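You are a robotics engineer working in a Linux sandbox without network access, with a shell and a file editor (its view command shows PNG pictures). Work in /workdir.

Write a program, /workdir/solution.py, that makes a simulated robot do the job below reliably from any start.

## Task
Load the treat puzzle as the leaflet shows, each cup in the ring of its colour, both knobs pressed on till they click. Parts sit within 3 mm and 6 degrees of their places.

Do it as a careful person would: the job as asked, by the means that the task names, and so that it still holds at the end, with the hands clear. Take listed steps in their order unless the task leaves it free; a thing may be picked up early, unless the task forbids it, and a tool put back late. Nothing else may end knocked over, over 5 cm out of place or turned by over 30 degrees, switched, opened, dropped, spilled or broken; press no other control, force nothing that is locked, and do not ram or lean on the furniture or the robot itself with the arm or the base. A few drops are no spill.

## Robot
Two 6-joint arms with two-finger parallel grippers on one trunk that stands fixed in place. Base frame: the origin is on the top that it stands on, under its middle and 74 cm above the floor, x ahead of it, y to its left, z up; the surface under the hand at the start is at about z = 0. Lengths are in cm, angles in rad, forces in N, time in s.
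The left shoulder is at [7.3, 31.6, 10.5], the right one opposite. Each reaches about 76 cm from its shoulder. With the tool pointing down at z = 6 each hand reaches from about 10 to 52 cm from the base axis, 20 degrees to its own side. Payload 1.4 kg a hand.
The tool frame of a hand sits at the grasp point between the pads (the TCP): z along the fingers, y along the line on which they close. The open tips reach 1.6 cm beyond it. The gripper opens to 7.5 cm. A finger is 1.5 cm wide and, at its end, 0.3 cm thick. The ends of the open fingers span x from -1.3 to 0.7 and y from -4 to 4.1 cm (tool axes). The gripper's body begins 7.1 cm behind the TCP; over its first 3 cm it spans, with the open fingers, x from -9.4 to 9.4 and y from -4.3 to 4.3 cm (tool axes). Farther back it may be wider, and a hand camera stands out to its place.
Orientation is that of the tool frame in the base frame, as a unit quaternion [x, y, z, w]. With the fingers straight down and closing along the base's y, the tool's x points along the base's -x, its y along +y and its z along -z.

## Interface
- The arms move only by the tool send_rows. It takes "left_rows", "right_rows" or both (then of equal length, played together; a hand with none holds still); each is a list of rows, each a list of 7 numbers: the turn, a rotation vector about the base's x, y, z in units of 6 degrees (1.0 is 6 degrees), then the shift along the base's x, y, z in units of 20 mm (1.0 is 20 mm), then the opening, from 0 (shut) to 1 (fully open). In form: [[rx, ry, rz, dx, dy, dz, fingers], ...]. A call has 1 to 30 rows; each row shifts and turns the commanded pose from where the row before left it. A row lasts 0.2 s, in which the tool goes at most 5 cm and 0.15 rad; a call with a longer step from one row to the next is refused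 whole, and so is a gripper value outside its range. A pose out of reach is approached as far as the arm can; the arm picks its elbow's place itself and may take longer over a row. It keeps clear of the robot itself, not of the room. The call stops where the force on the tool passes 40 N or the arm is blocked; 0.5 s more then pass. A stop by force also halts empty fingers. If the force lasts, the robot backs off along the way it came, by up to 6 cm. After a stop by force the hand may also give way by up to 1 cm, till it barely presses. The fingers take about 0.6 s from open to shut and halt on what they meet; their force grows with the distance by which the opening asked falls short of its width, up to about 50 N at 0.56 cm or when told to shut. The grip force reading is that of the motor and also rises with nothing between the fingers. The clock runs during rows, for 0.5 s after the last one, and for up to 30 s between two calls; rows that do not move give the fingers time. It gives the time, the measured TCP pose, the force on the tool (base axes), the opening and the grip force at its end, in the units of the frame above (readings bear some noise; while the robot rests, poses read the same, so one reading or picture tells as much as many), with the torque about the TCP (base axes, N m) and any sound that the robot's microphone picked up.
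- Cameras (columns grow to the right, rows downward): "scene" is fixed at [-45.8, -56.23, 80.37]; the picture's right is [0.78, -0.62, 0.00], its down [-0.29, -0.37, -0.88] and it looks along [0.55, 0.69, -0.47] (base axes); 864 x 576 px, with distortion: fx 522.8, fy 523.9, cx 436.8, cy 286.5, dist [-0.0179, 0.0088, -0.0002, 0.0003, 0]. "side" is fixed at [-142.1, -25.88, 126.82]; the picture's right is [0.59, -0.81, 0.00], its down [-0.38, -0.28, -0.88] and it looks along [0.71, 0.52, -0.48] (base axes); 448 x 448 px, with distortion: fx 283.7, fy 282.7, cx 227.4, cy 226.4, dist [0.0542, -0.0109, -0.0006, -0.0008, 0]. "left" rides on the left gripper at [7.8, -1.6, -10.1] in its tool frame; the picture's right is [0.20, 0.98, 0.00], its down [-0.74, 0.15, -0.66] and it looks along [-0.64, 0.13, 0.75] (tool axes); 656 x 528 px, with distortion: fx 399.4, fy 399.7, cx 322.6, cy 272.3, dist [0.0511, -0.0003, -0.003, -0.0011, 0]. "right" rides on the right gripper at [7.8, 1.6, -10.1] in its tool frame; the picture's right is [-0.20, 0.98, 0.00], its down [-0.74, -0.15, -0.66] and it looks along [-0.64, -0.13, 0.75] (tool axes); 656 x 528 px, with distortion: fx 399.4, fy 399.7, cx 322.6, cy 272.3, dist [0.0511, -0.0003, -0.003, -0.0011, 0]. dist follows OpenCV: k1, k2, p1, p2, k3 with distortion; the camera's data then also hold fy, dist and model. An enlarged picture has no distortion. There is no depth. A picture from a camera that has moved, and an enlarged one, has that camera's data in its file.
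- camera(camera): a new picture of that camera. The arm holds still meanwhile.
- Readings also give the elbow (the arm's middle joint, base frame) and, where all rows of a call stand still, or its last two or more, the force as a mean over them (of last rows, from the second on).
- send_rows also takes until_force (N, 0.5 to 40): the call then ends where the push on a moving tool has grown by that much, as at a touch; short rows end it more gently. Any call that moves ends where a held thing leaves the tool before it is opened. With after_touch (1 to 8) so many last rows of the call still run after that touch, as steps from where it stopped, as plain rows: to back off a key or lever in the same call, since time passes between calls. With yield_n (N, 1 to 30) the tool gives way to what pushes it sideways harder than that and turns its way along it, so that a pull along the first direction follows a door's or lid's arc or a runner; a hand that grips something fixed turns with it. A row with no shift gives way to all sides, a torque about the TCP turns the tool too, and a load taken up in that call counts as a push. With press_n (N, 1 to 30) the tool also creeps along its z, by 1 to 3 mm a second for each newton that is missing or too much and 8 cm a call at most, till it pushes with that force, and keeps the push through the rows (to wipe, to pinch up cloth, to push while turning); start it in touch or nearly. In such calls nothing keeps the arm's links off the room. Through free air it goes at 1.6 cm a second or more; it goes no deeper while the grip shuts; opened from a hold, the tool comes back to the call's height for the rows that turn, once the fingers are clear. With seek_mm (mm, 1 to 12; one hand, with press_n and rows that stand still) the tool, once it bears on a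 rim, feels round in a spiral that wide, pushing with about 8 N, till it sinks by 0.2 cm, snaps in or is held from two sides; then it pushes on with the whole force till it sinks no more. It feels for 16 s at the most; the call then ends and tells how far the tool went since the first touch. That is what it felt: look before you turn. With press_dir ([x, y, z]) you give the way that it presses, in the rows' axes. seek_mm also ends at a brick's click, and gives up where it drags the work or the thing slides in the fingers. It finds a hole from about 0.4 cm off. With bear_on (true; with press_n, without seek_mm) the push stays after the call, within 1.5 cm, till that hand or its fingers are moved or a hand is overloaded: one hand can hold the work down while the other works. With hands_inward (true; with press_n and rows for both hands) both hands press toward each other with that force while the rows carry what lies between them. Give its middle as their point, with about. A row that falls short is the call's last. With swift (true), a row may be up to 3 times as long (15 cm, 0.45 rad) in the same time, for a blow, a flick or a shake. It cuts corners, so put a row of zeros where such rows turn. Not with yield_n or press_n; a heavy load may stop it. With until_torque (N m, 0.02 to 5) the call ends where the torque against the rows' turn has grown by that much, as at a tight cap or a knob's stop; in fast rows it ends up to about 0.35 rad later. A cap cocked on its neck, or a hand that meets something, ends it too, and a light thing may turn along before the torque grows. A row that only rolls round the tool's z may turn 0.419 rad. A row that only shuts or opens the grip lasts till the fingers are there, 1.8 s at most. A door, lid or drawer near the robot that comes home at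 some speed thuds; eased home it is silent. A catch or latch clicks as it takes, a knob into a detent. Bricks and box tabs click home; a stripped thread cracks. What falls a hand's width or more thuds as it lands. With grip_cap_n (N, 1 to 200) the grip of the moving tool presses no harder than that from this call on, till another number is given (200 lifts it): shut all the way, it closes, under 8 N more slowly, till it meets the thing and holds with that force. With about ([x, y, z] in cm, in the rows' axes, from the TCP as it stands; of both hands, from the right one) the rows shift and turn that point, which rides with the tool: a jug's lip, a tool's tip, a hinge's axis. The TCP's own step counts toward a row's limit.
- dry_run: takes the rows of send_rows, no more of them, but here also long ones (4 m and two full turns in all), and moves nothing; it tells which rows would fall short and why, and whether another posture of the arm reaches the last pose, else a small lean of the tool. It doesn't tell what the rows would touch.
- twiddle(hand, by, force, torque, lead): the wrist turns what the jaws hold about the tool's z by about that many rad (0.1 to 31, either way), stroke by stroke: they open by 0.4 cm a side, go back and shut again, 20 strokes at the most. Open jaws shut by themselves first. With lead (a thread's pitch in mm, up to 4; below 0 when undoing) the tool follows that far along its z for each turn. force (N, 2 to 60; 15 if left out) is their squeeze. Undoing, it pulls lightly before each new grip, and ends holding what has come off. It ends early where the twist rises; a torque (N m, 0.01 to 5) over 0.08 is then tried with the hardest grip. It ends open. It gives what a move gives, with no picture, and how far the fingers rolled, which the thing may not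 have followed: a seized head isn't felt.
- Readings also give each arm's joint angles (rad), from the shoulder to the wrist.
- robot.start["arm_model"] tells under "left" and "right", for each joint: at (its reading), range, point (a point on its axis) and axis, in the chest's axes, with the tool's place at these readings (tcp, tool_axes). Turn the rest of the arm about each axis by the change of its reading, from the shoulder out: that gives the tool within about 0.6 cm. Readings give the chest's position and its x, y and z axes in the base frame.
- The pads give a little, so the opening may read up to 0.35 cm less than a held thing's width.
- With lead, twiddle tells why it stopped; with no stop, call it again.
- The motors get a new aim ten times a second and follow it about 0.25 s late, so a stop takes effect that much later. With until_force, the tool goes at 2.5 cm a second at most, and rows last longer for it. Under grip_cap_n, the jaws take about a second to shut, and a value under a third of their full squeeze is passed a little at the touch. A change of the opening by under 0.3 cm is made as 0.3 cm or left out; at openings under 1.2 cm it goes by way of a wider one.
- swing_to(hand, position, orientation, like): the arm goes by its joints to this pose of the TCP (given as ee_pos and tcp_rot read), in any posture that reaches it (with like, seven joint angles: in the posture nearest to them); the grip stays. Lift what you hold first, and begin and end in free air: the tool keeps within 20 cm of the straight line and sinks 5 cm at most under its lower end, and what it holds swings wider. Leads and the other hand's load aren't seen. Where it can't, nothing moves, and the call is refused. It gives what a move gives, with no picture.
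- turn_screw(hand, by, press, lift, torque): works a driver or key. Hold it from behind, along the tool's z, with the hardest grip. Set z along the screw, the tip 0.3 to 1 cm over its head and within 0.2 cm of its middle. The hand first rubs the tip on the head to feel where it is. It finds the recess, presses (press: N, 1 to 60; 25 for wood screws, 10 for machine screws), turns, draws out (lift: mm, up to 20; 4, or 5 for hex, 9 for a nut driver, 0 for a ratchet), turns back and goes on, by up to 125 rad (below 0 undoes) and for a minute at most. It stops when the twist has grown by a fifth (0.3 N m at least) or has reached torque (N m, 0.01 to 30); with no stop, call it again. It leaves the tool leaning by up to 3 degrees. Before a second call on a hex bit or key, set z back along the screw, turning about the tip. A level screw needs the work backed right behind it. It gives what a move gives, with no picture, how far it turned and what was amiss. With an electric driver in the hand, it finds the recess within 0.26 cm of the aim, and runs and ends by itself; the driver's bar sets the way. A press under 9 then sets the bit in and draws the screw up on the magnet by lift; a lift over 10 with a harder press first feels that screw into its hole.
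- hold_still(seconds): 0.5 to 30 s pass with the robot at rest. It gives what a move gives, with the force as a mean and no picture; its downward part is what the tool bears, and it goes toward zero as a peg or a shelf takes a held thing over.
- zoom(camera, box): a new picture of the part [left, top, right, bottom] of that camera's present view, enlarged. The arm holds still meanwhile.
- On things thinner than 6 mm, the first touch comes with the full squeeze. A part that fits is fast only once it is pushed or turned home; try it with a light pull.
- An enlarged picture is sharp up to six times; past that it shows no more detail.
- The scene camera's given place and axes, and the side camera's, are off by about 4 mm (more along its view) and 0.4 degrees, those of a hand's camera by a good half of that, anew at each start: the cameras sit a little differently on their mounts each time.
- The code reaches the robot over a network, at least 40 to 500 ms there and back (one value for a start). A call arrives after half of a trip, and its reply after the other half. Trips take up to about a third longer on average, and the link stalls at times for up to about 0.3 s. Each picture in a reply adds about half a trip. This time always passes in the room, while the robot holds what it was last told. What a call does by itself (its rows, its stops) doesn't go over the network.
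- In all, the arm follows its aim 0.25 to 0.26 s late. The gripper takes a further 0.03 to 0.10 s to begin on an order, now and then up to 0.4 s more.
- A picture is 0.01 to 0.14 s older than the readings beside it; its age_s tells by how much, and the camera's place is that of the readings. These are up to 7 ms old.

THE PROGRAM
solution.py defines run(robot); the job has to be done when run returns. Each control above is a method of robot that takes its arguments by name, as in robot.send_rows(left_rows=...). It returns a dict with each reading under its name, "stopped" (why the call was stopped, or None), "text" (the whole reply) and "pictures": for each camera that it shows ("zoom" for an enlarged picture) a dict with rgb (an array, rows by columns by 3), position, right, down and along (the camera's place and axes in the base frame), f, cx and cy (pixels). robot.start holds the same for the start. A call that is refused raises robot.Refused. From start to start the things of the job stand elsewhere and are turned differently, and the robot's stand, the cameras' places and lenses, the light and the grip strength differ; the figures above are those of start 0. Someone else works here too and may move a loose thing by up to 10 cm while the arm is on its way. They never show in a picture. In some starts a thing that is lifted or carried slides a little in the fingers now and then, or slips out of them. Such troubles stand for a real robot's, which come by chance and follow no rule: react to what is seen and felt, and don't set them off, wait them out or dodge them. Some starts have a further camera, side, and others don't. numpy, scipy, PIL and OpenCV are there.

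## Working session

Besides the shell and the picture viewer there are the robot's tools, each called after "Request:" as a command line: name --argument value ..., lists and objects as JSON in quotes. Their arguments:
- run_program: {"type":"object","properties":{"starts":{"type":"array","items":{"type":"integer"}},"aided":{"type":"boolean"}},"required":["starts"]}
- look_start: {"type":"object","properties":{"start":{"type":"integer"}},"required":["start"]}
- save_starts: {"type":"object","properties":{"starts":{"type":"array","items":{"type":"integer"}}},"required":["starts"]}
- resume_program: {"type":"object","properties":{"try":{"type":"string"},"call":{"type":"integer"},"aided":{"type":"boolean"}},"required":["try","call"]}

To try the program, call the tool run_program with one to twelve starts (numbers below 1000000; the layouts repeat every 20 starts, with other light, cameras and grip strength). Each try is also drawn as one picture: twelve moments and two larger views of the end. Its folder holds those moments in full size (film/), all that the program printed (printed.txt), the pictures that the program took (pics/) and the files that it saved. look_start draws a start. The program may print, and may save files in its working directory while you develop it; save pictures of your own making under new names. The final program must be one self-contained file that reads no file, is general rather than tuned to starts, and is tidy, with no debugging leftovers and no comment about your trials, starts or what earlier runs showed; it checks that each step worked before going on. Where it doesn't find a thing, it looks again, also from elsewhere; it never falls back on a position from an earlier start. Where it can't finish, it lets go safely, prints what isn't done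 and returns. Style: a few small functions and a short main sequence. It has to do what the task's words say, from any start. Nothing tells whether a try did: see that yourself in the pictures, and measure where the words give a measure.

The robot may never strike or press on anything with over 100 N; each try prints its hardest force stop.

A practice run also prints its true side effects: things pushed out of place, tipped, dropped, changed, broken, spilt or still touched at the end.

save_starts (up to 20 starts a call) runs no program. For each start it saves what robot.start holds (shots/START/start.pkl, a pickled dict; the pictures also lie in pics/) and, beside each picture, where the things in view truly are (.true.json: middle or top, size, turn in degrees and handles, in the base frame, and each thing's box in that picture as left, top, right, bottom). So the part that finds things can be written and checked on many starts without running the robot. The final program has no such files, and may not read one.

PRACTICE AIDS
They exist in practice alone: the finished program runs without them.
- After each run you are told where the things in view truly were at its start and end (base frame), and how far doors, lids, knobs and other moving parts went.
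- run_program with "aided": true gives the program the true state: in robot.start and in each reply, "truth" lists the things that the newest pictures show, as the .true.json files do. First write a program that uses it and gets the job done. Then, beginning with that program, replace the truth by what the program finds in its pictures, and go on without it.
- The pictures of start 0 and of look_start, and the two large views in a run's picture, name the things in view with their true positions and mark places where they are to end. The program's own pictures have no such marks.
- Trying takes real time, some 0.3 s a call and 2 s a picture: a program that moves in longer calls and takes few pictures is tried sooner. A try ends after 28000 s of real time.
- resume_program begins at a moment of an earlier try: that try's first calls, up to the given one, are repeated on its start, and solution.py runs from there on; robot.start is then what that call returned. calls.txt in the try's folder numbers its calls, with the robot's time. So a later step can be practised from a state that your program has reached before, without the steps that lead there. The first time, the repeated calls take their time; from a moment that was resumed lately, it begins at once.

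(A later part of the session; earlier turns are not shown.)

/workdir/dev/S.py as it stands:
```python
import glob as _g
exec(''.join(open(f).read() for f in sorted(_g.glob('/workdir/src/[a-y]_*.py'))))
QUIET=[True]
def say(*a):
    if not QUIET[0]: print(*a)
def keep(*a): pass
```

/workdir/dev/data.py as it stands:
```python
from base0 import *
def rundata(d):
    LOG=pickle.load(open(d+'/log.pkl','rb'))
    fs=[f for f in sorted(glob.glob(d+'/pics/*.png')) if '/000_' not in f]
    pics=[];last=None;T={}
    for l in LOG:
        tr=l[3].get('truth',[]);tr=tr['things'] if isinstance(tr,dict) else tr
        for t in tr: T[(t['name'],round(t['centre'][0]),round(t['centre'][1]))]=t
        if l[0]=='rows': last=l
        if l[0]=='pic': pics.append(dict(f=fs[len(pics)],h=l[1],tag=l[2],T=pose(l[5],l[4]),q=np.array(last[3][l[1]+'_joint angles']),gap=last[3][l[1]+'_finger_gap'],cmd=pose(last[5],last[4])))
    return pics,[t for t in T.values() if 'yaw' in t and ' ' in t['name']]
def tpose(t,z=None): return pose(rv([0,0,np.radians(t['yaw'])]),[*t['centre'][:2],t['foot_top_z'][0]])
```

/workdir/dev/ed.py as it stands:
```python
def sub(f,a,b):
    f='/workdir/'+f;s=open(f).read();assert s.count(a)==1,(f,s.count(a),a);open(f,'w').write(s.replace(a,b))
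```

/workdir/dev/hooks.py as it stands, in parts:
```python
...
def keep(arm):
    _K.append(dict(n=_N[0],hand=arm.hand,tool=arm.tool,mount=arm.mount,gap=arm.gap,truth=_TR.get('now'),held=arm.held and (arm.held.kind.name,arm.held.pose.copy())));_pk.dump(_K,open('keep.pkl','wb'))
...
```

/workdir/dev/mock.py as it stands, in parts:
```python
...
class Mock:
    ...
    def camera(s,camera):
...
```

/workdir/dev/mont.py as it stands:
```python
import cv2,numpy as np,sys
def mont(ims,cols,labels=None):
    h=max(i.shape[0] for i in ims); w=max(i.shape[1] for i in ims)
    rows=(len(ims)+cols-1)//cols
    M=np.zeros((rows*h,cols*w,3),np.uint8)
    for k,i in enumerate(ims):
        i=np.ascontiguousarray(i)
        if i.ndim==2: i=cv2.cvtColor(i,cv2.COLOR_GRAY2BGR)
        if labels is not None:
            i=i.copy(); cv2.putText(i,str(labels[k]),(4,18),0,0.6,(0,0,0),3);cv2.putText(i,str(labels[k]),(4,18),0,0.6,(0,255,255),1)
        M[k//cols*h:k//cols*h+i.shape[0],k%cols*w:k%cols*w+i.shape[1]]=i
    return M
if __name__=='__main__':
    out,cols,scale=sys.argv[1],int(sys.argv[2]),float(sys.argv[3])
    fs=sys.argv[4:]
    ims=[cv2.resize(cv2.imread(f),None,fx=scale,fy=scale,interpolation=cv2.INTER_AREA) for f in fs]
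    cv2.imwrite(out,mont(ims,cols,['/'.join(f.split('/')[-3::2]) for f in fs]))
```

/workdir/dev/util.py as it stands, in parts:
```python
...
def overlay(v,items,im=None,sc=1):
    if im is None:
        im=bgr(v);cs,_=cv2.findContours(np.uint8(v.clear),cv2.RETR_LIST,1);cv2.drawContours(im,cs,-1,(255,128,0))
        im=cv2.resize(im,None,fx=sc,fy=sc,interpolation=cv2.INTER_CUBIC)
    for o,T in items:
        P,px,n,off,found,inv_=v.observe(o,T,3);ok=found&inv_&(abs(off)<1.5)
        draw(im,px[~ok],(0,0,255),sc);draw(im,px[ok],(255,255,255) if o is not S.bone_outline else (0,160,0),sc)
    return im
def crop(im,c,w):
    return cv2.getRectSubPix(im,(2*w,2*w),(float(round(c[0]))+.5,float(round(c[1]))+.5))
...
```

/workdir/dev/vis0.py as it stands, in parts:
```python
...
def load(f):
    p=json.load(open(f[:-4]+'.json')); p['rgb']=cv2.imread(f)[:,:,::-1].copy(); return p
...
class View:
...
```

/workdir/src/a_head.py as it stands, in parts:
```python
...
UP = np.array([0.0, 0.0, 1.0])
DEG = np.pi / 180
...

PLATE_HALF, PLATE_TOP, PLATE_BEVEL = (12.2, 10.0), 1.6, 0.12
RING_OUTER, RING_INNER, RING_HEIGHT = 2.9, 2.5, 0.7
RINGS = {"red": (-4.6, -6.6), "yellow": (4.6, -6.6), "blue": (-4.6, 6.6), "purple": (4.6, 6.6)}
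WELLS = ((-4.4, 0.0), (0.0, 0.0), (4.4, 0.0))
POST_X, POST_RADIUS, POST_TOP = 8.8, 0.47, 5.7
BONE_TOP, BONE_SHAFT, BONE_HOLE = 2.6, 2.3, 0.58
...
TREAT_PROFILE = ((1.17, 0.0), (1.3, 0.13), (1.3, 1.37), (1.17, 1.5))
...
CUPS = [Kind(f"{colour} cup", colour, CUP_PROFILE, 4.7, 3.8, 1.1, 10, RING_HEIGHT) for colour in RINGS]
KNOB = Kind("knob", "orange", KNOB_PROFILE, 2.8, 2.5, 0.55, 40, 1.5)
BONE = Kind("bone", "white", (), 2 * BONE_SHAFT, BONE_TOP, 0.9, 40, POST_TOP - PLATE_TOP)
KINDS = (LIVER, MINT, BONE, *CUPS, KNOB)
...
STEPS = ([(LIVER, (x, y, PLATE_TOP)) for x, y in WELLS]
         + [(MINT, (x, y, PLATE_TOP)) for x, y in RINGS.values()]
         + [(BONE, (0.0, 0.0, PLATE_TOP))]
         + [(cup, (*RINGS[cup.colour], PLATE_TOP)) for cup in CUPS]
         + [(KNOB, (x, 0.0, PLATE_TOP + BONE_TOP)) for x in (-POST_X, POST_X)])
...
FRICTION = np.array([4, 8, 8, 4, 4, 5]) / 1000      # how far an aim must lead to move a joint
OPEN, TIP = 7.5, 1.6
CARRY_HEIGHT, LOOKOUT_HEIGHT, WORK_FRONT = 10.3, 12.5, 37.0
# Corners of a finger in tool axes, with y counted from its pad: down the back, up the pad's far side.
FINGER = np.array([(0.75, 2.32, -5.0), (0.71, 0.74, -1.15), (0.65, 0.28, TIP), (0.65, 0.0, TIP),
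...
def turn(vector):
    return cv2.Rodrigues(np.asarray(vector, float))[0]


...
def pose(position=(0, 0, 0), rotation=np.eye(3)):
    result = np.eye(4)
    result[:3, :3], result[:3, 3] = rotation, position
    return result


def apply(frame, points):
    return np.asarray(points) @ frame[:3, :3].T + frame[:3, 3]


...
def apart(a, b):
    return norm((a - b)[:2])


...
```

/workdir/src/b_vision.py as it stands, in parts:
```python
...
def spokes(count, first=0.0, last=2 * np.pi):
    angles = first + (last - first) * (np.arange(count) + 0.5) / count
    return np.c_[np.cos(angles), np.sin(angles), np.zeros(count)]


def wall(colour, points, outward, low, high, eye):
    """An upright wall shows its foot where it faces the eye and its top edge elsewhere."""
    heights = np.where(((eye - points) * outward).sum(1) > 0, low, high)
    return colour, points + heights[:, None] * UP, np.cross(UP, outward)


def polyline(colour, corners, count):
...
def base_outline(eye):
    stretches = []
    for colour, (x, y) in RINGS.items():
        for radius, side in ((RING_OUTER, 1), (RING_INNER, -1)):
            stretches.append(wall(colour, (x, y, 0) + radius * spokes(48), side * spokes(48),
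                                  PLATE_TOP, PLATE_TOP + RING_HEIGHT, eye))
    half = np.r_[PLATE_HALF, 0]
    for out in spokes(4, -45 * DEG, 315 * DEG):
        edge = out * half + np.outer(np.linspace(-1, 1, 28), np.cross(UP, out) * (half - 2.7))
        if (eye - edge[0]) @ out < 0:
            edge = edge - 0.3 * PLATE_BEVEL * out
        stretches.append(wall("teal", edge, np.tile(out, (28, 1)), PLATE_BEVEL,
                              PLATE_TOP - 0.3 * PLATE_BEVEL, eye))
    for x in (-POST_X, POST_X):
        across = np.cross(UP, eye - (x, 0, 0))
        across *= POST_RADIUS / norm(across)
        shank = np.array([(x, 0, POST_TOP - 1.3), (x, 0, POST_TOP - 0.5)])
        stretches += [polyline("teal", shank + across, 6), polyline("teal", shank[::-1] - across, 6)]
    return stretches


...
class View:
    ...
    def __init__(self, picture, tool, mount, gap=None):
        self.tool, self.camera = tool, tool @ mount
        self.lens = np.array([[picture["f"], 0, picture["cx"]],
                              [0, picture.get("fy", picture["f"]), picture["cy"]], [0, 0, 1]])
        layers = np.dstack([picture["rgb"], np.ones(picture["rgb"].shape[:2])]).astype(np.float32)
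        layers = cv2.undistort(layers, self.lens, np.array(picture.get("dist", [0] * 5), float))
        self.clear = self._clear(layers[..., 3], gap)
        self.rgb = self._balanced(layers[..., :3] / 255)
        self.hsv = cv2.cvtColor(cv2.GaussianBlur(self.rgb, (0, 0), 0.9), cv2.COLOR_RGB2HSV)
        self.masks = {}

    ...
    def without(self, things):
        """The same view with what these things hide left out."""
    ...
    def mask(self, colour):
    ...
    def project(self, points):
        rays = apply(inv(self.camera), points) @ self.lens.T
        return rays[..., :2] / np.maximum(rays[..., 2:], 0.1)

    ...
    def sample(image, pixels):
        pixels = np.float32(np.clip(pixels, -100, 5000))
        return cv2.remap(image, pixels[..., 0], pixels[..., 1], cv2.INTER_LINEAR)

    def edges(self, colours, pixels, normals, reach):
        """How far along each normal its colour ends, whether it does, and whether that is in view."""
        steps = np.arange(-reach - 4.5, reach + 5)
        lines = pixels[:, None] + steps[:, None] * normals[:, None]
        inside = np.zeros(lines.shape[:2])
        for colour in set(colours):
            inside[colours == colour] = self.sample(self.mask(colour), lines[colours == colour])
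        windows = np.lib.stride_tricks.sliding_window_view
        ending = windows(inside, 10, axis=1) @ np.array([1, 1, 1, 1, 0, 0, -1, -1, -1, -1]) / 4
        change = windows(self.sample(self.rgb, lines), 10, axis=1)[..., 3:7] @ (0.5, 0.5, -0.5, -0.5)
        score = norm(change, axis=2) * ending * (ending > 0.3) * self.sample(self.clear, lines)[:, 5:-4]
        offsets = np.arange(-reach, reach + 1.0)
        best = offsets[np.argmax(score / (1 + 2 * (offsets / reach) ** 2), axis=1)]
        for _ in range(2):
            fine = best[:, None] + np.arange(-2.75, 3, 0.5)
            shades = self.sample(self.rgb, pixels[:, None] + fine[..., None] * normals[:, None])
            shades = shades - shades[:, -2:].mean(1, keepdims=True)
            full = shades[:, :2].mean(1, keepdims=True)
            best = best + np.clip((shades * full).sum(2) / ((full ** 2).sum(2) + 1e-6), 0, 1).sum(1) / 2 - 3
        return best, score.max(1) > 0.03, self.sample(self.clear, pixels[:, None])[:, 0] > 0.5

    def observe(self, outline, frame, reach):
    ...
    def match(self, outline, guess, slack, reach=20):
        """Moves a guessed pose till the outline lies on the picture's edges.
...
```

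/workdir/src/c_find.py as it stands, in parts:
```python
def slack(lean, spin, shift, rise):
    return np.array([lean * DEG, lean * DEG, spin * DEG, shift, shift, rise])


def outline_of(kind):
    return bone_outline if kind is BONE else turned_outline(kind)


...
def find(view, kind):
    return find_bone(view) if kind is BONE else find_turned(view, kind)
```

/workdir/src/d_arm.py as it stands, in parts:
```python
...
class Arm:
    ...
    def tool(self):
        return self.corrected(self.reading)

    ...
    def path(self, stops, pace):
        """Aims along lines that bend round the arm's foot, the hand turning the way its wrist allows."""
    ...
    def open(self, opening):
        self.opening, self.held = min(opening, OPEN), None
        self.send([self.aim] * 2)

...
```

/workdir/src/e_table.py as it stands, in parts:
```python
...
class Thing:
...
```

```bash
cd /workdir && cat dev/vis0.py | head -30; cat > dev/rr.py <<'E'
from util import *
import os
def runviews(d):
    d='/workdir/runs/'+d
    K=pickle.load(open(d+'/keep.pkl','rb'));fs=[f for f in sorted(glob.glob(d+'/pics/*.png'),key=lambda f:int(os.path.basename(f).split('_')[0])) if not os.path.basename(f).startswith('000')]
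    fs=[f for f in fs if f.endswith(('left.png','right.png'))]
    for k,f in zip(K,fs): k['f']=f
    return {k['n']:k for k in K if 'f' in k}
def view(k): return View(load(k['f']),k['tool'],k['mount'],k['gap'])
def kind(n): return [k for k in KINDS if k.name==n][0]
E
cd dev; python3 -c "
from rr import *
R=runviews('013_start8');print(len(R))
ims=[];ns=[36,54,57,63,89,95,140,177,181,266,270,314]
for n in ns:
    k=R[n];v=view(k);kd=kind(k['held'][0]);g=v.tool@k['held'][1]
    im=overlay(v,[(outline_of(kd),g)],sc=2);c=v.project(apply(g,UP*.7))*2
    ims.append(crop(im,c,190))
cv2.imwrite('/tmp/a.png',mont(ims,4,ns))
"
```

```text
import cv2,json,glob,pickle,numpy as np
from scipy.spatial.transform import Rotation as Rot
from scipy.optimize import least_squares
from mont import mont
np.set_printoptions(precision=3,suppress=True,linewidth=170)
def load(f):
    p=json.load(open(f[:-4]+'.json')); p['rgb']=cv2.imread(f)[:,:,::-1].copy(); return p
def pose(R=np.eye(3),p=(0,0,0)):
    T=np.eye(4);T[:3,:3]=R;T[:3,3]=p;return T
def rv(v): return cv2.Rodrigues(np.array(v,float))[0]
def app(T,P): return P@T[:3,:3].T+T[:3,3]
inv=np.linalg.inv
HUE={'teal':(150,195,.25),'blue':(205,245,.3),'purple':(255,310,.22),'red':(335,372,.5),'yellow':(47,75,.5),'mint':(78,135,.3),'liver':(-10,22,.25),'knob':(15,36,.66)}
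class View:
    def __init__(s,p):
        s.K=np.array([[p['f'],0,p['cx']],[0,p.get('fy',p['f']),p['cy']],[0,0,1]])
        s.rgb=cv2.undistort(p['rgb'],s.K,np.array(p.get('dist',np.zeros(5)),float)).astype(np.float32)
        s.T=pose(np.array([p['right'],p['down'],p['along']]).T,p['position'])
        s.hsv=cv2.cvtColor(cv2.GaussianBlur(s.rgb,(0,0),.8)/255,cv2.COLOR_RGB2HSV)
        s.m={}
        s.bad=cv2.dilate(cv2.morphologyEx(((s.hsv[...,2]<.36)&(s.hsv[...,1]<.25)).astype(np.uint8),cv2.MORPH_OPEN,np.ones((5,5))),np.ones((9,9)))
        s.bad[:8]=s.bad[-8:]=1;s.bad[:,:14]=s.bad[:,-14:]=1
    def mask(s,c):
        if c not in s.m:
            a,b,sm=HUE[c];s.m[c]=(((s.hsv[...,0]-a)%360<b-a)&(s.hsv[...,1]>sm)).astype(np.float32)
        return s.m[c]
    def proj(s,P): 
        q=P@s.K.T; return q[...,:2]/np.maximum(q[...,2:],.1)
    def edges(s,c,P,D,reach):
        uv=s.proj(P);t=s.proj(P+.01*D)-uv;t/=np.linalg.norm(t,axis=1)[:,None]+1e-12
300
```

View /tmp/a.png

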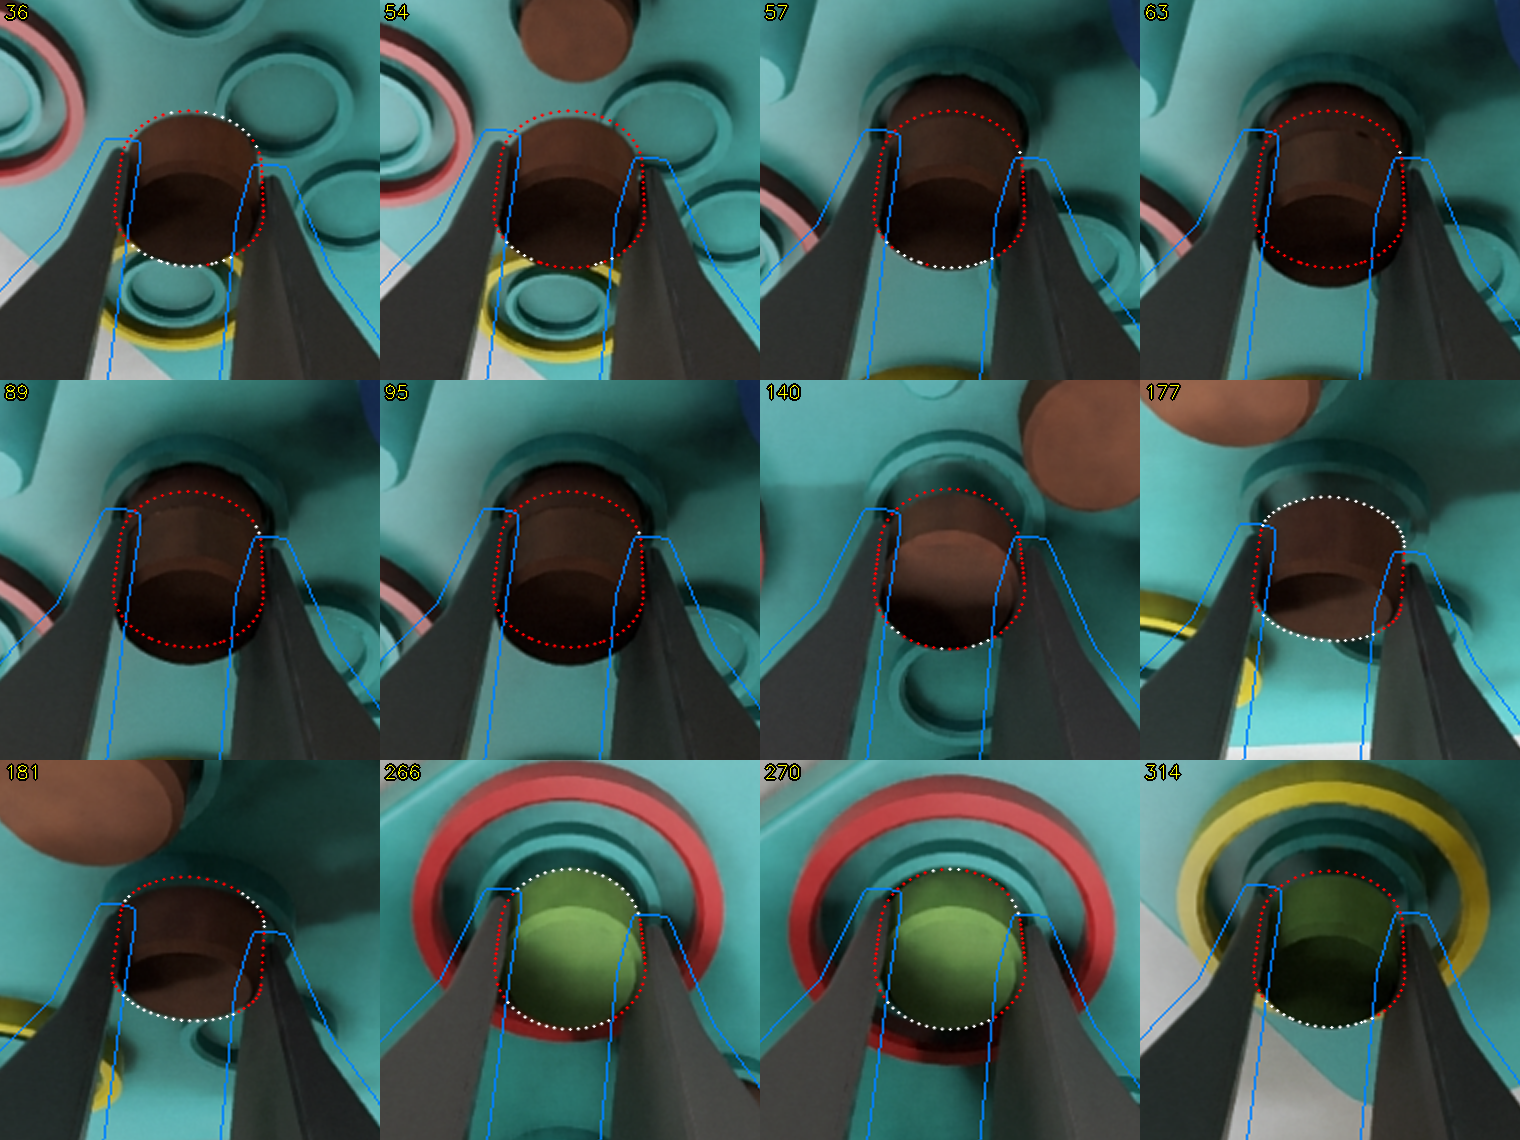

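```bash
cd /workdir/dev && cat > cal1.py <<'E'
from rr import *
# base calibration
names=['top_in','top_dz','low_z','low_in','RO','RI','RH','rx','ry','bias_ring','bias_teal','postr','postx']
p0=np.array([.036,.036,.32,0,2.9,2.5,.7,4.6,6.6,0,0,.47,8.8])
PT=1.8
def mk(p):
    P=dict(zip(names,p))
    def o(eye):
        st=[]
        for c,(x,y) in RINGS.items():
            x,y=np.sign(x)*P['rx'],np.sign(y)*P['ry']
            for r,s in((P['RO'],1),(P['RI'],-1)):
                st.append(wall(c,(x,y,0)+r*spokes(48),s*spokes(48),PT,PT+P['RH'],eye))
        half=np.r_[PLATE_HALF,0]
        for out in spokes(4,-45*DEG,315*DEG):
            e=out*half+np.outer(np.linspace(-1,1,28),np.cross(UP,out)*(half-2.7))
            e=e-(P['top_in'] if (eye-e[0])@out<0 else P['low_in'])*out
            st.append(wall('teal',e,np.tile(out,(28,1)),P['low_z'],PT-P['top_dz'],eye))
        for x in(-P['postx'],P['postx']):
            a=np.cross(UP,eye-(x,0,0));a*=P['postr']/norm(a);sh=np.array([(x,0,POST_TOP-1.3),(x,0,POST_TOP-.5)])
            st+=[polyline('teal',sh+a,6),polyline('teal',sh[::-1]-a,6)]
        return st
    return o
def things(k,B):
    out=[]
    b=[t for t in k['truth'] if t['name']=='puzzle base'][0];Bt=pose([*b['centre'][:2],0],turn(UP*b['yaw']*DEG))
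    for t in k['truth']:
        m=apply(inv(Bt),t['centre'])
        for kd,seat in STEPS:
            if (('cup' in kd.name and t['name']=='hiding cup') or kd.name in t['name']) and norm(m-seat-(kd.height/2+PT-PLATE_TOP)*UP)<.35: out.append(Thing(kd,B@pose((*m[:2],seat[2]+PT-PLATE_TOP))))
    return out,Bt
if __name__=='__main__':
  D=[]
  for run in('013_start8','013_start9'):
    for n,k in runviews(run).items():
        if not k['truth'] or not any(t['name']=='puzzle base' for t in k['truth']): continue
        _,Bt=things(k,np.eye(4))
        if apart(k['tool'][:3,3],Bt[:3,3])>20: continue
        v=view(k)
        if (v.mask('teal')*v.clear).sum()<8000: continue
        H=[Thing(kind(k['held'][0]),v.tool@k['held'][1])] if k['held'] else []
        m=v.without(H+things(k,Bt)[0]).match(mk(p0),Bt,slack(3,3,1,1),45)
        w=v.without(H+things(k,m.pose)[0]);m=w.match(mk(p0),m.pose,slack(3,3,1,1),8)
        if m.hits>150 and m.share>.55: D.append((run,n,m.pose,m.hits,m.share))
  pickle.dump(D,open('/tmp/cal_base.pkl','wb'));print(len(D),[d[0] for d in D].count('013_start9'))
E
time python3 cal1.py; python3 -c "
from rr import *
R=runviews('013_start9');print([ (n,None if not k['truth'] else len(k['truth'])) for n,k in list(R.items())[:20]]); print([t['name'] for t in list(R.values())[5]['truth']])"
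```

```text
126 65
[(6, 16), (10, 16), (14, 16), (17, 16), (21, 16), (24, 16), (28, 16), (31, 16), (36, 16), (39, 16), (41, 16), (47, 16), (50, 16), (56, 16), (62, 16), (64, 16), (68, 16), (71, 16), (75, 16), (78, 16)]
['puzzle base', 'mint treat', 'liver treat', 'mint treat', 'liver treat', 'mint treat', 'liver treat', 'mint treat', 'hiding cup', 'hiding cup', 'hiding cup', 'hiding cup', 'bone cover', 'lock knob', 'lock knob', 'treat parts board']
real	0m45.999s
user	0m45.814s
sys	0m1.057s
```

```bash
cd /workdir/dev && cat > cal2.py <<'E'
from cal1 import *
D=pickle.load(open('/tmp/cal_base.pkl','rb'));RV={r:runviews(r) for r in('013_start8','013_start9')}
def pts(o,eye): return np.vstack([s[1] for s in o(eye)])
out={}
for run,n,B,h,sh in D:
    k=RV[run][n];v=view(k);H=[Thing(kind(k['held'][0]),v.tool@k['held'][1])] if k['held'] else []
    w=v.without(H+things(k,B)[0]);P,px,N,off,f,iv=w.observe(mk(p0),B,5);ok=f&iv&(abs(off)<3);eye=apply(inv(B),v.camera[:3,3]);g=px+off[:,None]*N
    ring=np.arange(len(P))<48*8
    def res(p,c): return (((v.project(apply(B@pose(c[3:],turn(c[:3])),pts(mk(p),eye)))-g)*N).sum(1)+np.where(ring,p[9],p[10]))[ok]
    r=res(p0,np.zeros(6));Jp=np.array([res(p0,1e-4*e)-r for e in np.eye(6)]).T/1e-4;Js=np.array([res(p0+1e-3*e,np.zeros(6))-r for e in np.eye(len(p0))]).T/1e-3
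    out.setdefault((run,k['hand']),[]).append((r,Jp,Js))
pickle.dump(out,open('/tmp/cal2.pkl','wb'))
E
time python3 cal2.py; cat > cal3.py <<'E'
from cal1 import *
out=pickle.load(open('/tmp/cal2.pkl','rb'))
def solve(L,prior):
    d=np.zeros(len(prior));C=[np.zeros(L[0][1].shape[1])]*len(L)
    for it in range(8):
        A=np.diag(1/prior**2);b=np.zeros(len(prior));S_=[];e=[]
        for (r,Jp,Js),c in zip(L,C):
            rr=r+Jp@c+Js@d;e.append(rr);w=1/(.3**2+rr**2)/3;Hi=inv(Jp.T*w@Jp);X=Hi@(Jp.T*w@Js);y=Hi@(Jp.T*w@r);J=Js-Jp@X;A+=J.T*w@J;b+=J.T*w@(r-Jp@y);S_.append((X,y))
        d=-np.linalg.solve(A,b);C=[-y-X@d for X,y in S_]
    return d,np.median(abs(np.concatenate(e))),np.median(abs(np.concatenate([l[0] for l in L]))),np.mean(C,0)
if __name__=='__main__':
  np.set_printoptions(precision=3);print(names)
  pr=np.array([.1,.001,.3,.001,.1,.1,.2,.001,.001,1,1,.1,.1])
  for key,L in [*out.items(),('all',sum(out.values(),[]))]:
    d,e,e0,c=solve(L,pr);print(key,len(L),p0+d,round(e0,2),round(e,2),c[3:])
E
python3 cal3.py
```

```text
['top_in', 'top_dz', 'low_z', 'low_in', 'RO', 'RI', 'RH', 'rx', 'ry', 'bias_ring', 'bias_teal', 'postr', 'postx']
('013_start8', 'left') 55 [ 0.025  0.037  0.348  0.     2.902  2.479  0.725  4.597  6.601 -0.231 -0.469  0.508  8.815] 0.31 0.23 [-0.007  0.004  0.003]
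('013_start8', 'right') 6 [ 0.015  0.036  0.294  0.     2.876  2.496  0.68   4.6    6.6    0.324 -0.741  0.506  8.84 ] 0.24 0.19 [-0.005 -0.018  0.027]
('013_start9', 'left') 59 [ 0.034  0.037  0.315  0.     2.903  2.488  0.708  4.6    6.6   -0.13  -0.452  0.517  8.819] 0.28 0.19 [ 0.006 -0.006  0.012]
('013_start9', 'right') 6 [ 0.02   0.036  0.341  0.     2.892  2.497  0.726  4.6    6.6   -0.022 -0.506  0.515  8.831] 0.27 0.19 [0.004 0.016 0.009]
all 126 [ 0.029  0.039  0.331  0.     2.901  2.486  0.714  4.598  6.601 -0.146 -0.477  0.514  8.816] 0.29 0.21 [-0.001 -0.001  0.01 ]
real	0m10.204s
user	0m10.301s
sys	0m0.493s
```

```bash
cd /workdir && python3 - <<'E'
import sys;sys.path.insert(0,'dev')
from ed import sub
sub('src/a_head.py',"PLATE_HALF, PLATE_TOP, PLATE_BEVEL = (12.2, 10.0), 1.6, 0.12","PLATE_HALF, PLATE_FOOT, PLATE_TOP, PLATE_BEVEL = (12.2, 10.0), 0.32, 1.8, 0.035")
sub('src/a_head.py',"8.8, 0.47, 5.7","8.8, 0.5, 5.7")
sub('src/b_vision.py',"edge - 0.3 * PLATE_BEVEL * out","edge - PLATE_BEVEL * out")
sub('src/b_vision.py',"""np.tile(out, (28, 1)), PLATE_BEVEL,
                              PLATE_TOP - 0.3 * PLATE_BEVEL, eye))""","""np.tile(out, (28, 1)), PLATE_FOOT, PLATE_TOP - PLATE_BEVEL, eye))""")
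sub('src/b_vision.py',"shades = self.sample(self.rgb, pixels[:, None] + fine[..., None] * normals[:, None])","shades = self.sample(self.light, pixels[:, None] + fine[..., None] * normals[:, None])")
sub('src/b_vision.py',"        self.hsv = cv2","        self.light = self.rgb ** GAMMA\n        self.hsv = cv2")
sub('src/a_head.py',"OPEN, TIP = 7.5, 1.6\n","OPEN, TIP = 7.5, 1.6\nGAMMA = 2.2\n")
E
cd dev; python3 cal2.py; python3 cal3.py
```

```text
['top_in', 'top_dz', 'low_z', 'low_in', 'RO', 'RI', 'RH', 'rx', 'ry', 'bias_ring', 'bias_teal', 'postr', 'postx']
('013_start8', 'left') 55 [ 0.025  0.036  0.391  0.     2.897  2.506  0.729  4.597  6.602 -0.029 -0.18   0.503  8.816] 0.32 0.22 [-0.003  0.004 -0.01 ]
('013_start8', 'right') 6 [ 0.015  0.036  0.335  0.     2.875  2.526  0.697  4.6    6.6    0.331 -0.408  0.503  8.838] 0.28 0.18 [-0.    -0.008  0.005]
('013_start9', 'left') 59 [ 0.039  0.037  0.402  0.001  2.894  2.514  0.719  4.599  6.601  0.049 -0.055  0.504  8.814] 0.32 0.21 [ 0.006 -0.005 -0.003]
('013_start9', 'right') 6 [ 0.027  0.036  0.449  0.     2.888  2.528  0.744  4.6    6.6   -0.    -0.039  0.503  8.823] 0.32 0.19 [ 0.005  0.015 -0.005]
all 126 [ 0.03   0.037  0.387  0.001  2.896  2.511  0.725  4.598  6.603 -0.009 -0.131  0.505  8.816] 0.32 0.21 [ 0.     0.001 -0.007]
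```

```bash
cd /workdir && sed -i 's/(12.2, 10.0), 0.32, 1.8/(12.2, 10.0), 0.38, 1.8/; s/RING_HEIGHT = 2.9, 2.5, 0.7$/RING_HEIGHT = 2.9, 2.5, 0.72/' src/a_head.py && cd dev && cat > cal4.py <<'E'
from cal1 import *
from cal3 import solve
D=pickle.load(open('/tmp/cal_base.pkl','rb'));RV={r:runviews(r) for r in('013_start8','013_start9')}
def prof(kd,p):
    if kd.profile==TREAT_PROFILE: return ((p[0]-p[1],0),(p[0],p[2]),(p[0],p[5]-p[4]),(p[0]-p[3],p[5]))
    return p[:-1].reshape(-1,2)
def start(kd): return np.array([1.3,.13,.13,.13,.13,1.5,0]) if kd.profile==TREAT_PROFILE else np.r_[np.ravel(kd.profile),0]
out={}
def add(key,v,kd,T,free):
    P,px,N,off,f,iv=v.observe(outline_of(kd),T,5);ok=f&iv&(abs(off)<3);g=(px+off[:,None]*N)[ok];N=N[ok]
    if ok.sum()<30: return
    def res(p,c):
        M=np.vstack([r*spokes(80)+h*UP for r,h in prof(kd,p)]);return (v.project(apply(T,M+np.r_[c,0,0][:3]))@N.T).max(0)-(g*N).sum(1)+p[-1]
    q=start(kd);z=np.zeros(free);r=res(q,z)
    out.setdefault(key,[]).append((r,np.array([res(q,1e-3*e)-r for e in np.eye(free)]).T/1e-3,np.array([res(q+1e-3*e,z)-r for e in np.eye(len(q))]).T/1e-3))
if __name__=='__main__':
  for run,n,B,h,sh in D:
    k=RV[run][n];v=view(k);H=[Thing(kind(k['held'][0]),v.tool@k['held'][1])] if k['held'] else []
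    B=v.without(H+things(k,B)[0]).match(base_outline,B,slack(1,1,1,1),8).pose;T=things(k,B)[0]
    for t in T:
        if t.kind is BONE or norm(t.middle-v.camera[:3,3])>24: continue
        w=v.without([o for o in H+T if o is not t and norm(o.middle-v.camera[:3,3])<norm(t.middle-v.camera[:3,3]) and not(t.kind is KNOB and o.kind is BONE)])
        m=w.match(outline_of(t.kind),t.pose,slack(0,0,.3,.001),12)
        if m.share>.5: add((t.kind.name.split()[-1] if t.kind in CUPS else t.kind.name,run),w,t.kind,m.pose,2)
  pickle.dump(out,open('/tmp/cal4.pkl','wb'))
  np.set_printoptions(precision=3)
  for key,L in sorted(out.items()):
    kd=CUPS[0] if key[0]=='cup' else kind(key[0]);pr=np.r_[[.1]*(len(start(kd))-1),.01]
    d,e,e0,c=solve(L,pr);print(key,len(L),start(kd)+d,round(e0,2),round(e,2),c)
E
time python3 cal4.py
```

```text
('cup', '013_start8') 1 [ 2.396 -0.005  2.326  2.218  1.914  3.596 -0.   ] 0.16 0.11 [-0.006  0.01 ]
('cup', '013_start9') 4 [ 2.339 -0.111  2.344  2.23   1.892  3.669  0.   ] 0.2 0.12 [ 0.045 -0.025]
('liver treat', '013_start8') 35 [ 1.309  0.173  0.056  0.129  0.132  1.374 -0.001] 0.34 0.23 [ 0.073 -0.034]
('liver treat', '013_start9') 75 [1.308 0.132 0.12  0.13  0.138 1.401 0.001] 0.34 0.24 [-0.069  0.02 ]
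('mint treat', '013_start8') 22 [ 1.314  0.167  0.026  0.126  0.15   1.393 -0.001] 0.53 0.46 [ 0.019 -0.033]
('mint treat', '013_start9') 50 [ 1.308  0.175  0.084  0.126  0.148  1.397 -0.001] 0.57 0.46 [-0.059 -0.005]
real	0m14.793s
user	0m14.859s
sys	0m0.491s
```

```bash
cd /workdir/dev && cat > cal5.py <<'E'
from cal4 import *
for run,R in RV.items():
  for n,k in R.items():
    if k['held'] or k['tool'][2,3]>11: continue
    v=view(k)
    for kd in KINDS:
        if kd is BONE: continue
        for m in find(v,kd):
            if m.share>.85 and m.hits>55 and m.pose[2,2]>.99 and m.pose[2,3]<1.4 and norm(m.pose[:3,3]-v.camera[:3,3])<20: add((kd.name.split()[-1] if kd in CUPS else kd.name,run),v,kd,m.pose,3)
pickle.dump(out,open('/tmp/cal5.pkl','wb'))
np.set_printoptions(precision=3)
for key,L in sorted(out.items()):
    kd=CUPS[0] if key[0]=='cup' else kind(key[0]);pr=np.r_[[.1]*(len(start(kd))-1),.01];pr[0]=1e-4
    if 'treat' not in key[0]: pr[1]=1e-4
    d,e,e0,c=solve(L,pr);print(key,len(L),start(kd)+d,round(e0,2),round(e,2),c)
E
time python3 cal5.py
```

```text
('cup', '013_start8') 7 [2.34  0.    2.362 2.189 1.9   3.623 0.   ] 0.32 0.19 [ 0.053 -0.    -0.07 ]
('cup', '013_start9') 7 [2.34  0.    2.352 2.182 1.898 3.581 0.   ] 0.33 0.22 [0.005 0.001 0.005]
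('knob', '013_start8') 4 [ 1.4    0.     1.406  1.661  1.188  2.139  0.55   2.5   -0.   ] 0.22 0.16 [ 0.016  0.024 -0.121]
('knob', '013_start9') 5 [ 1.4   -0.     1.405  1.704  1.187  2.132  0.55   2.5   -0.   ] 0.32 0.24 [ 0.042 -0.006 -0.084]
('liver treat', '013_start8') 8 [1.3   0.13  0.146 0.127 0.133 1.484 0.   ] 0.25 0.19 [-0.021 -0.005  0.032]
('liver treat', '013_start9') 6 [1.3   0.13  0.154 0.127 0.15  1.476 0.   ] 0.27 0.22 [-0.044 -0.026  0.09 ]
('mint treat', '013_start8') 16 [1.3   0.13  0.128 0.127 0.131 1.502 0.001] 0.23 0.21 [ 0.023  0.007 -0.034]
('mint treat', '013_start9') 15 [1.3   0.13  0.196 0.133 0.135 1.575 0.   ] 0.22 0.19 [ 0.018  0.019 -0.099]
real	0m42.154s
user	0m42.138s
sys	0m0.574s
```

```bash
cd /workdir && grep -v 'stops so far' runs/013_start8/log.txt | grep -e PLAN -e SETBACK -e RESULT -e shut -e 'seated?' | awk '{n=substr($1,2)+0; if(n>330) print}' | cut -c1-120 | head -110; grep -c LOOK runs/013_start8/log.txt; grep 'NOTE send_rows stopped' runs/013_start8/log.txt | cut -c1-200
```

```text
#370 521s    seated? [-2.6 -0.7  4.3] [-0.2 -0.1 -0. ]
#373 525s    seated? [-0.7 -0.4  1.7] [ 0.3 -0.3  0. ]
#373 525s RESULT mint treat True 51 0.71
#375 525s PLAN mint treat left -0.2 tilt 0 [27.7 36.7  2.7] 15 [25.  13.6  3.8] -40
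#385 544s    shut [ 0.2 -0.8 -1.4] 2.46
#399 564s    seated? [-0.9 -0.7  1.5] [ 0.1 -0.2  0. ]
#402 568s    seated? [-0.1 -0.8 -0.7] [ 0.1  0.1 -0. ]
#402 568s RESULT mint treat True 66 0.92
#404 568s PLAN mint treat left 0.2 tilt -8 [38.1 40.8  2.8] 15 [34.5 15.1  3.8] -85
#414 587s    shut [0.3 1.1 0.2] 2.37
#430 610s    seated? [-1.4  0.2  2. ] [-0.3 -0.1 -0. ]
#433 614s    seated? [-0.1  0.2 -1.3] [ 0.1  0.6 -0. ]
#433 614s RESULT mint treat True 56 0.78
#436 619s PLAN bone right 1.6 tilt -16 [ 39.8 -20.5   3.4] -79 [30.   7.4  4.2] 5
#449 642s    shut [1.2 2.3 0.8] 4.58
#480 682s    seated? [ 1.2 -0.2  0.7] [0.8 0.1 0.1]
#483 686s    seated? [ 1.2 -0.4 -0.2] [-0.8  0.   0.1]
#483 686s RESULT bone True 78 0.61
#485 686s PLAN red cup right -0.1 tilt -8 [ 30.8 -28.1   3.2] 0 [24.8  1.2  4.4] 61
#493 702s    shut [ 0.  -0.5 -0.6] 4.6
#505 720s    seated? [-1.1 -0.3  0.6] [-0.  -0.1 -0. ]
#508 725s    seated? [-8.2  0.9  4.9] [ 0.   0.6 -0. ]
#508 725s RESULT red cup False 33 0.46
#510 725s PLAN yellow cup right 0.4 tilt -8 [ 22.4 -14.    4.1] 45 [33.8  1.1  4.4] 61
#512 729s SETBACK the yellow cup is no longer there
#516 732s PLAN yellow cup right 0.5 tilt -8 [ 20.1 -15.3   3.3] 45 [34.9  0.9  4.4] 62
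#523 744s    shut [-0.4 -1.2  0.3] 4.62
#536 763s SETBACK the yellow cup has slipped
#548 782s PLAN yellow cup right 0.5 tilt -16 [34.1  2.3  6. ] 60 [35.3  1.6  4.4] 95
#550 787s SETBACK the yellow cup is no longer there
#562 807s PLAN blue cup right 1.4 tilt -16 [ 30.9 -17.5   3.5] 30 [24.9 13.9  4.4] 65
#571 824s    shut [-0.6 -0.5  1.4] 4.65
#586 844s    seated? [-3.4  0.4  2.5] [-0.1 -0.5 -0. ]
#600 859s    seated? [-2.   0.8  1.7] [ 0.1 -0.8  0. ]
#603 864s    seated? [-2.5  0.2  1.1] [ 0.3 -0.4  0. ]
#603 864s RESULT blue cup True 36 0.5
#608 864s PLAN purple cup right 2.5 tilt -24 [ 22.  -31.5   3.3] -30 [33.2 14.2  4.4] 61
#617 883s    shut [ 0.  -0.8 -0.4] 4.58
#620 890s SETBACK the base has moved
#754 1105s PLAN purple cup left 0.1 tilt -8 [34.  15.5  5.1] -45 [34.5 15.6  4.4] -85
#756 1108s SETBACK the purple cup is no longer there
165
#38 70s NOTE send_rows stopped in row 1 (left hand): the held thing left the tool; the commanded pose is now the measured one ['stopped in row 1 (left hand): the held thing left the tool; the commande
```

```bash
cd /workdir/dev; python3 -c "
from rr import *
R=runviews('013_start8');R9=runviews('013_start9')
ks=[n for n,k in R9.items() if k['held'] and k['held'][0]=='knob'];print(ks)
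ims=[];ns=[480,505,508,536,586,620]
for k in [R[n] for n in ns]+[R9[ks[1]],R9[ks[-2]],R9[ks[-1]]]:
    v=view(k)
    it=[(outline_of(kind(k['held'][0])),v.tool@k['held'][1])] if k['held'] else []
    ims.append(overlay(v,it)[:440])
cv2.imwrite('/tmp/a.png',mont(ims,3,ns+[1,2,3]))
"
```

```text
[679, 682, 688, 703, 722, 724, 726]
```

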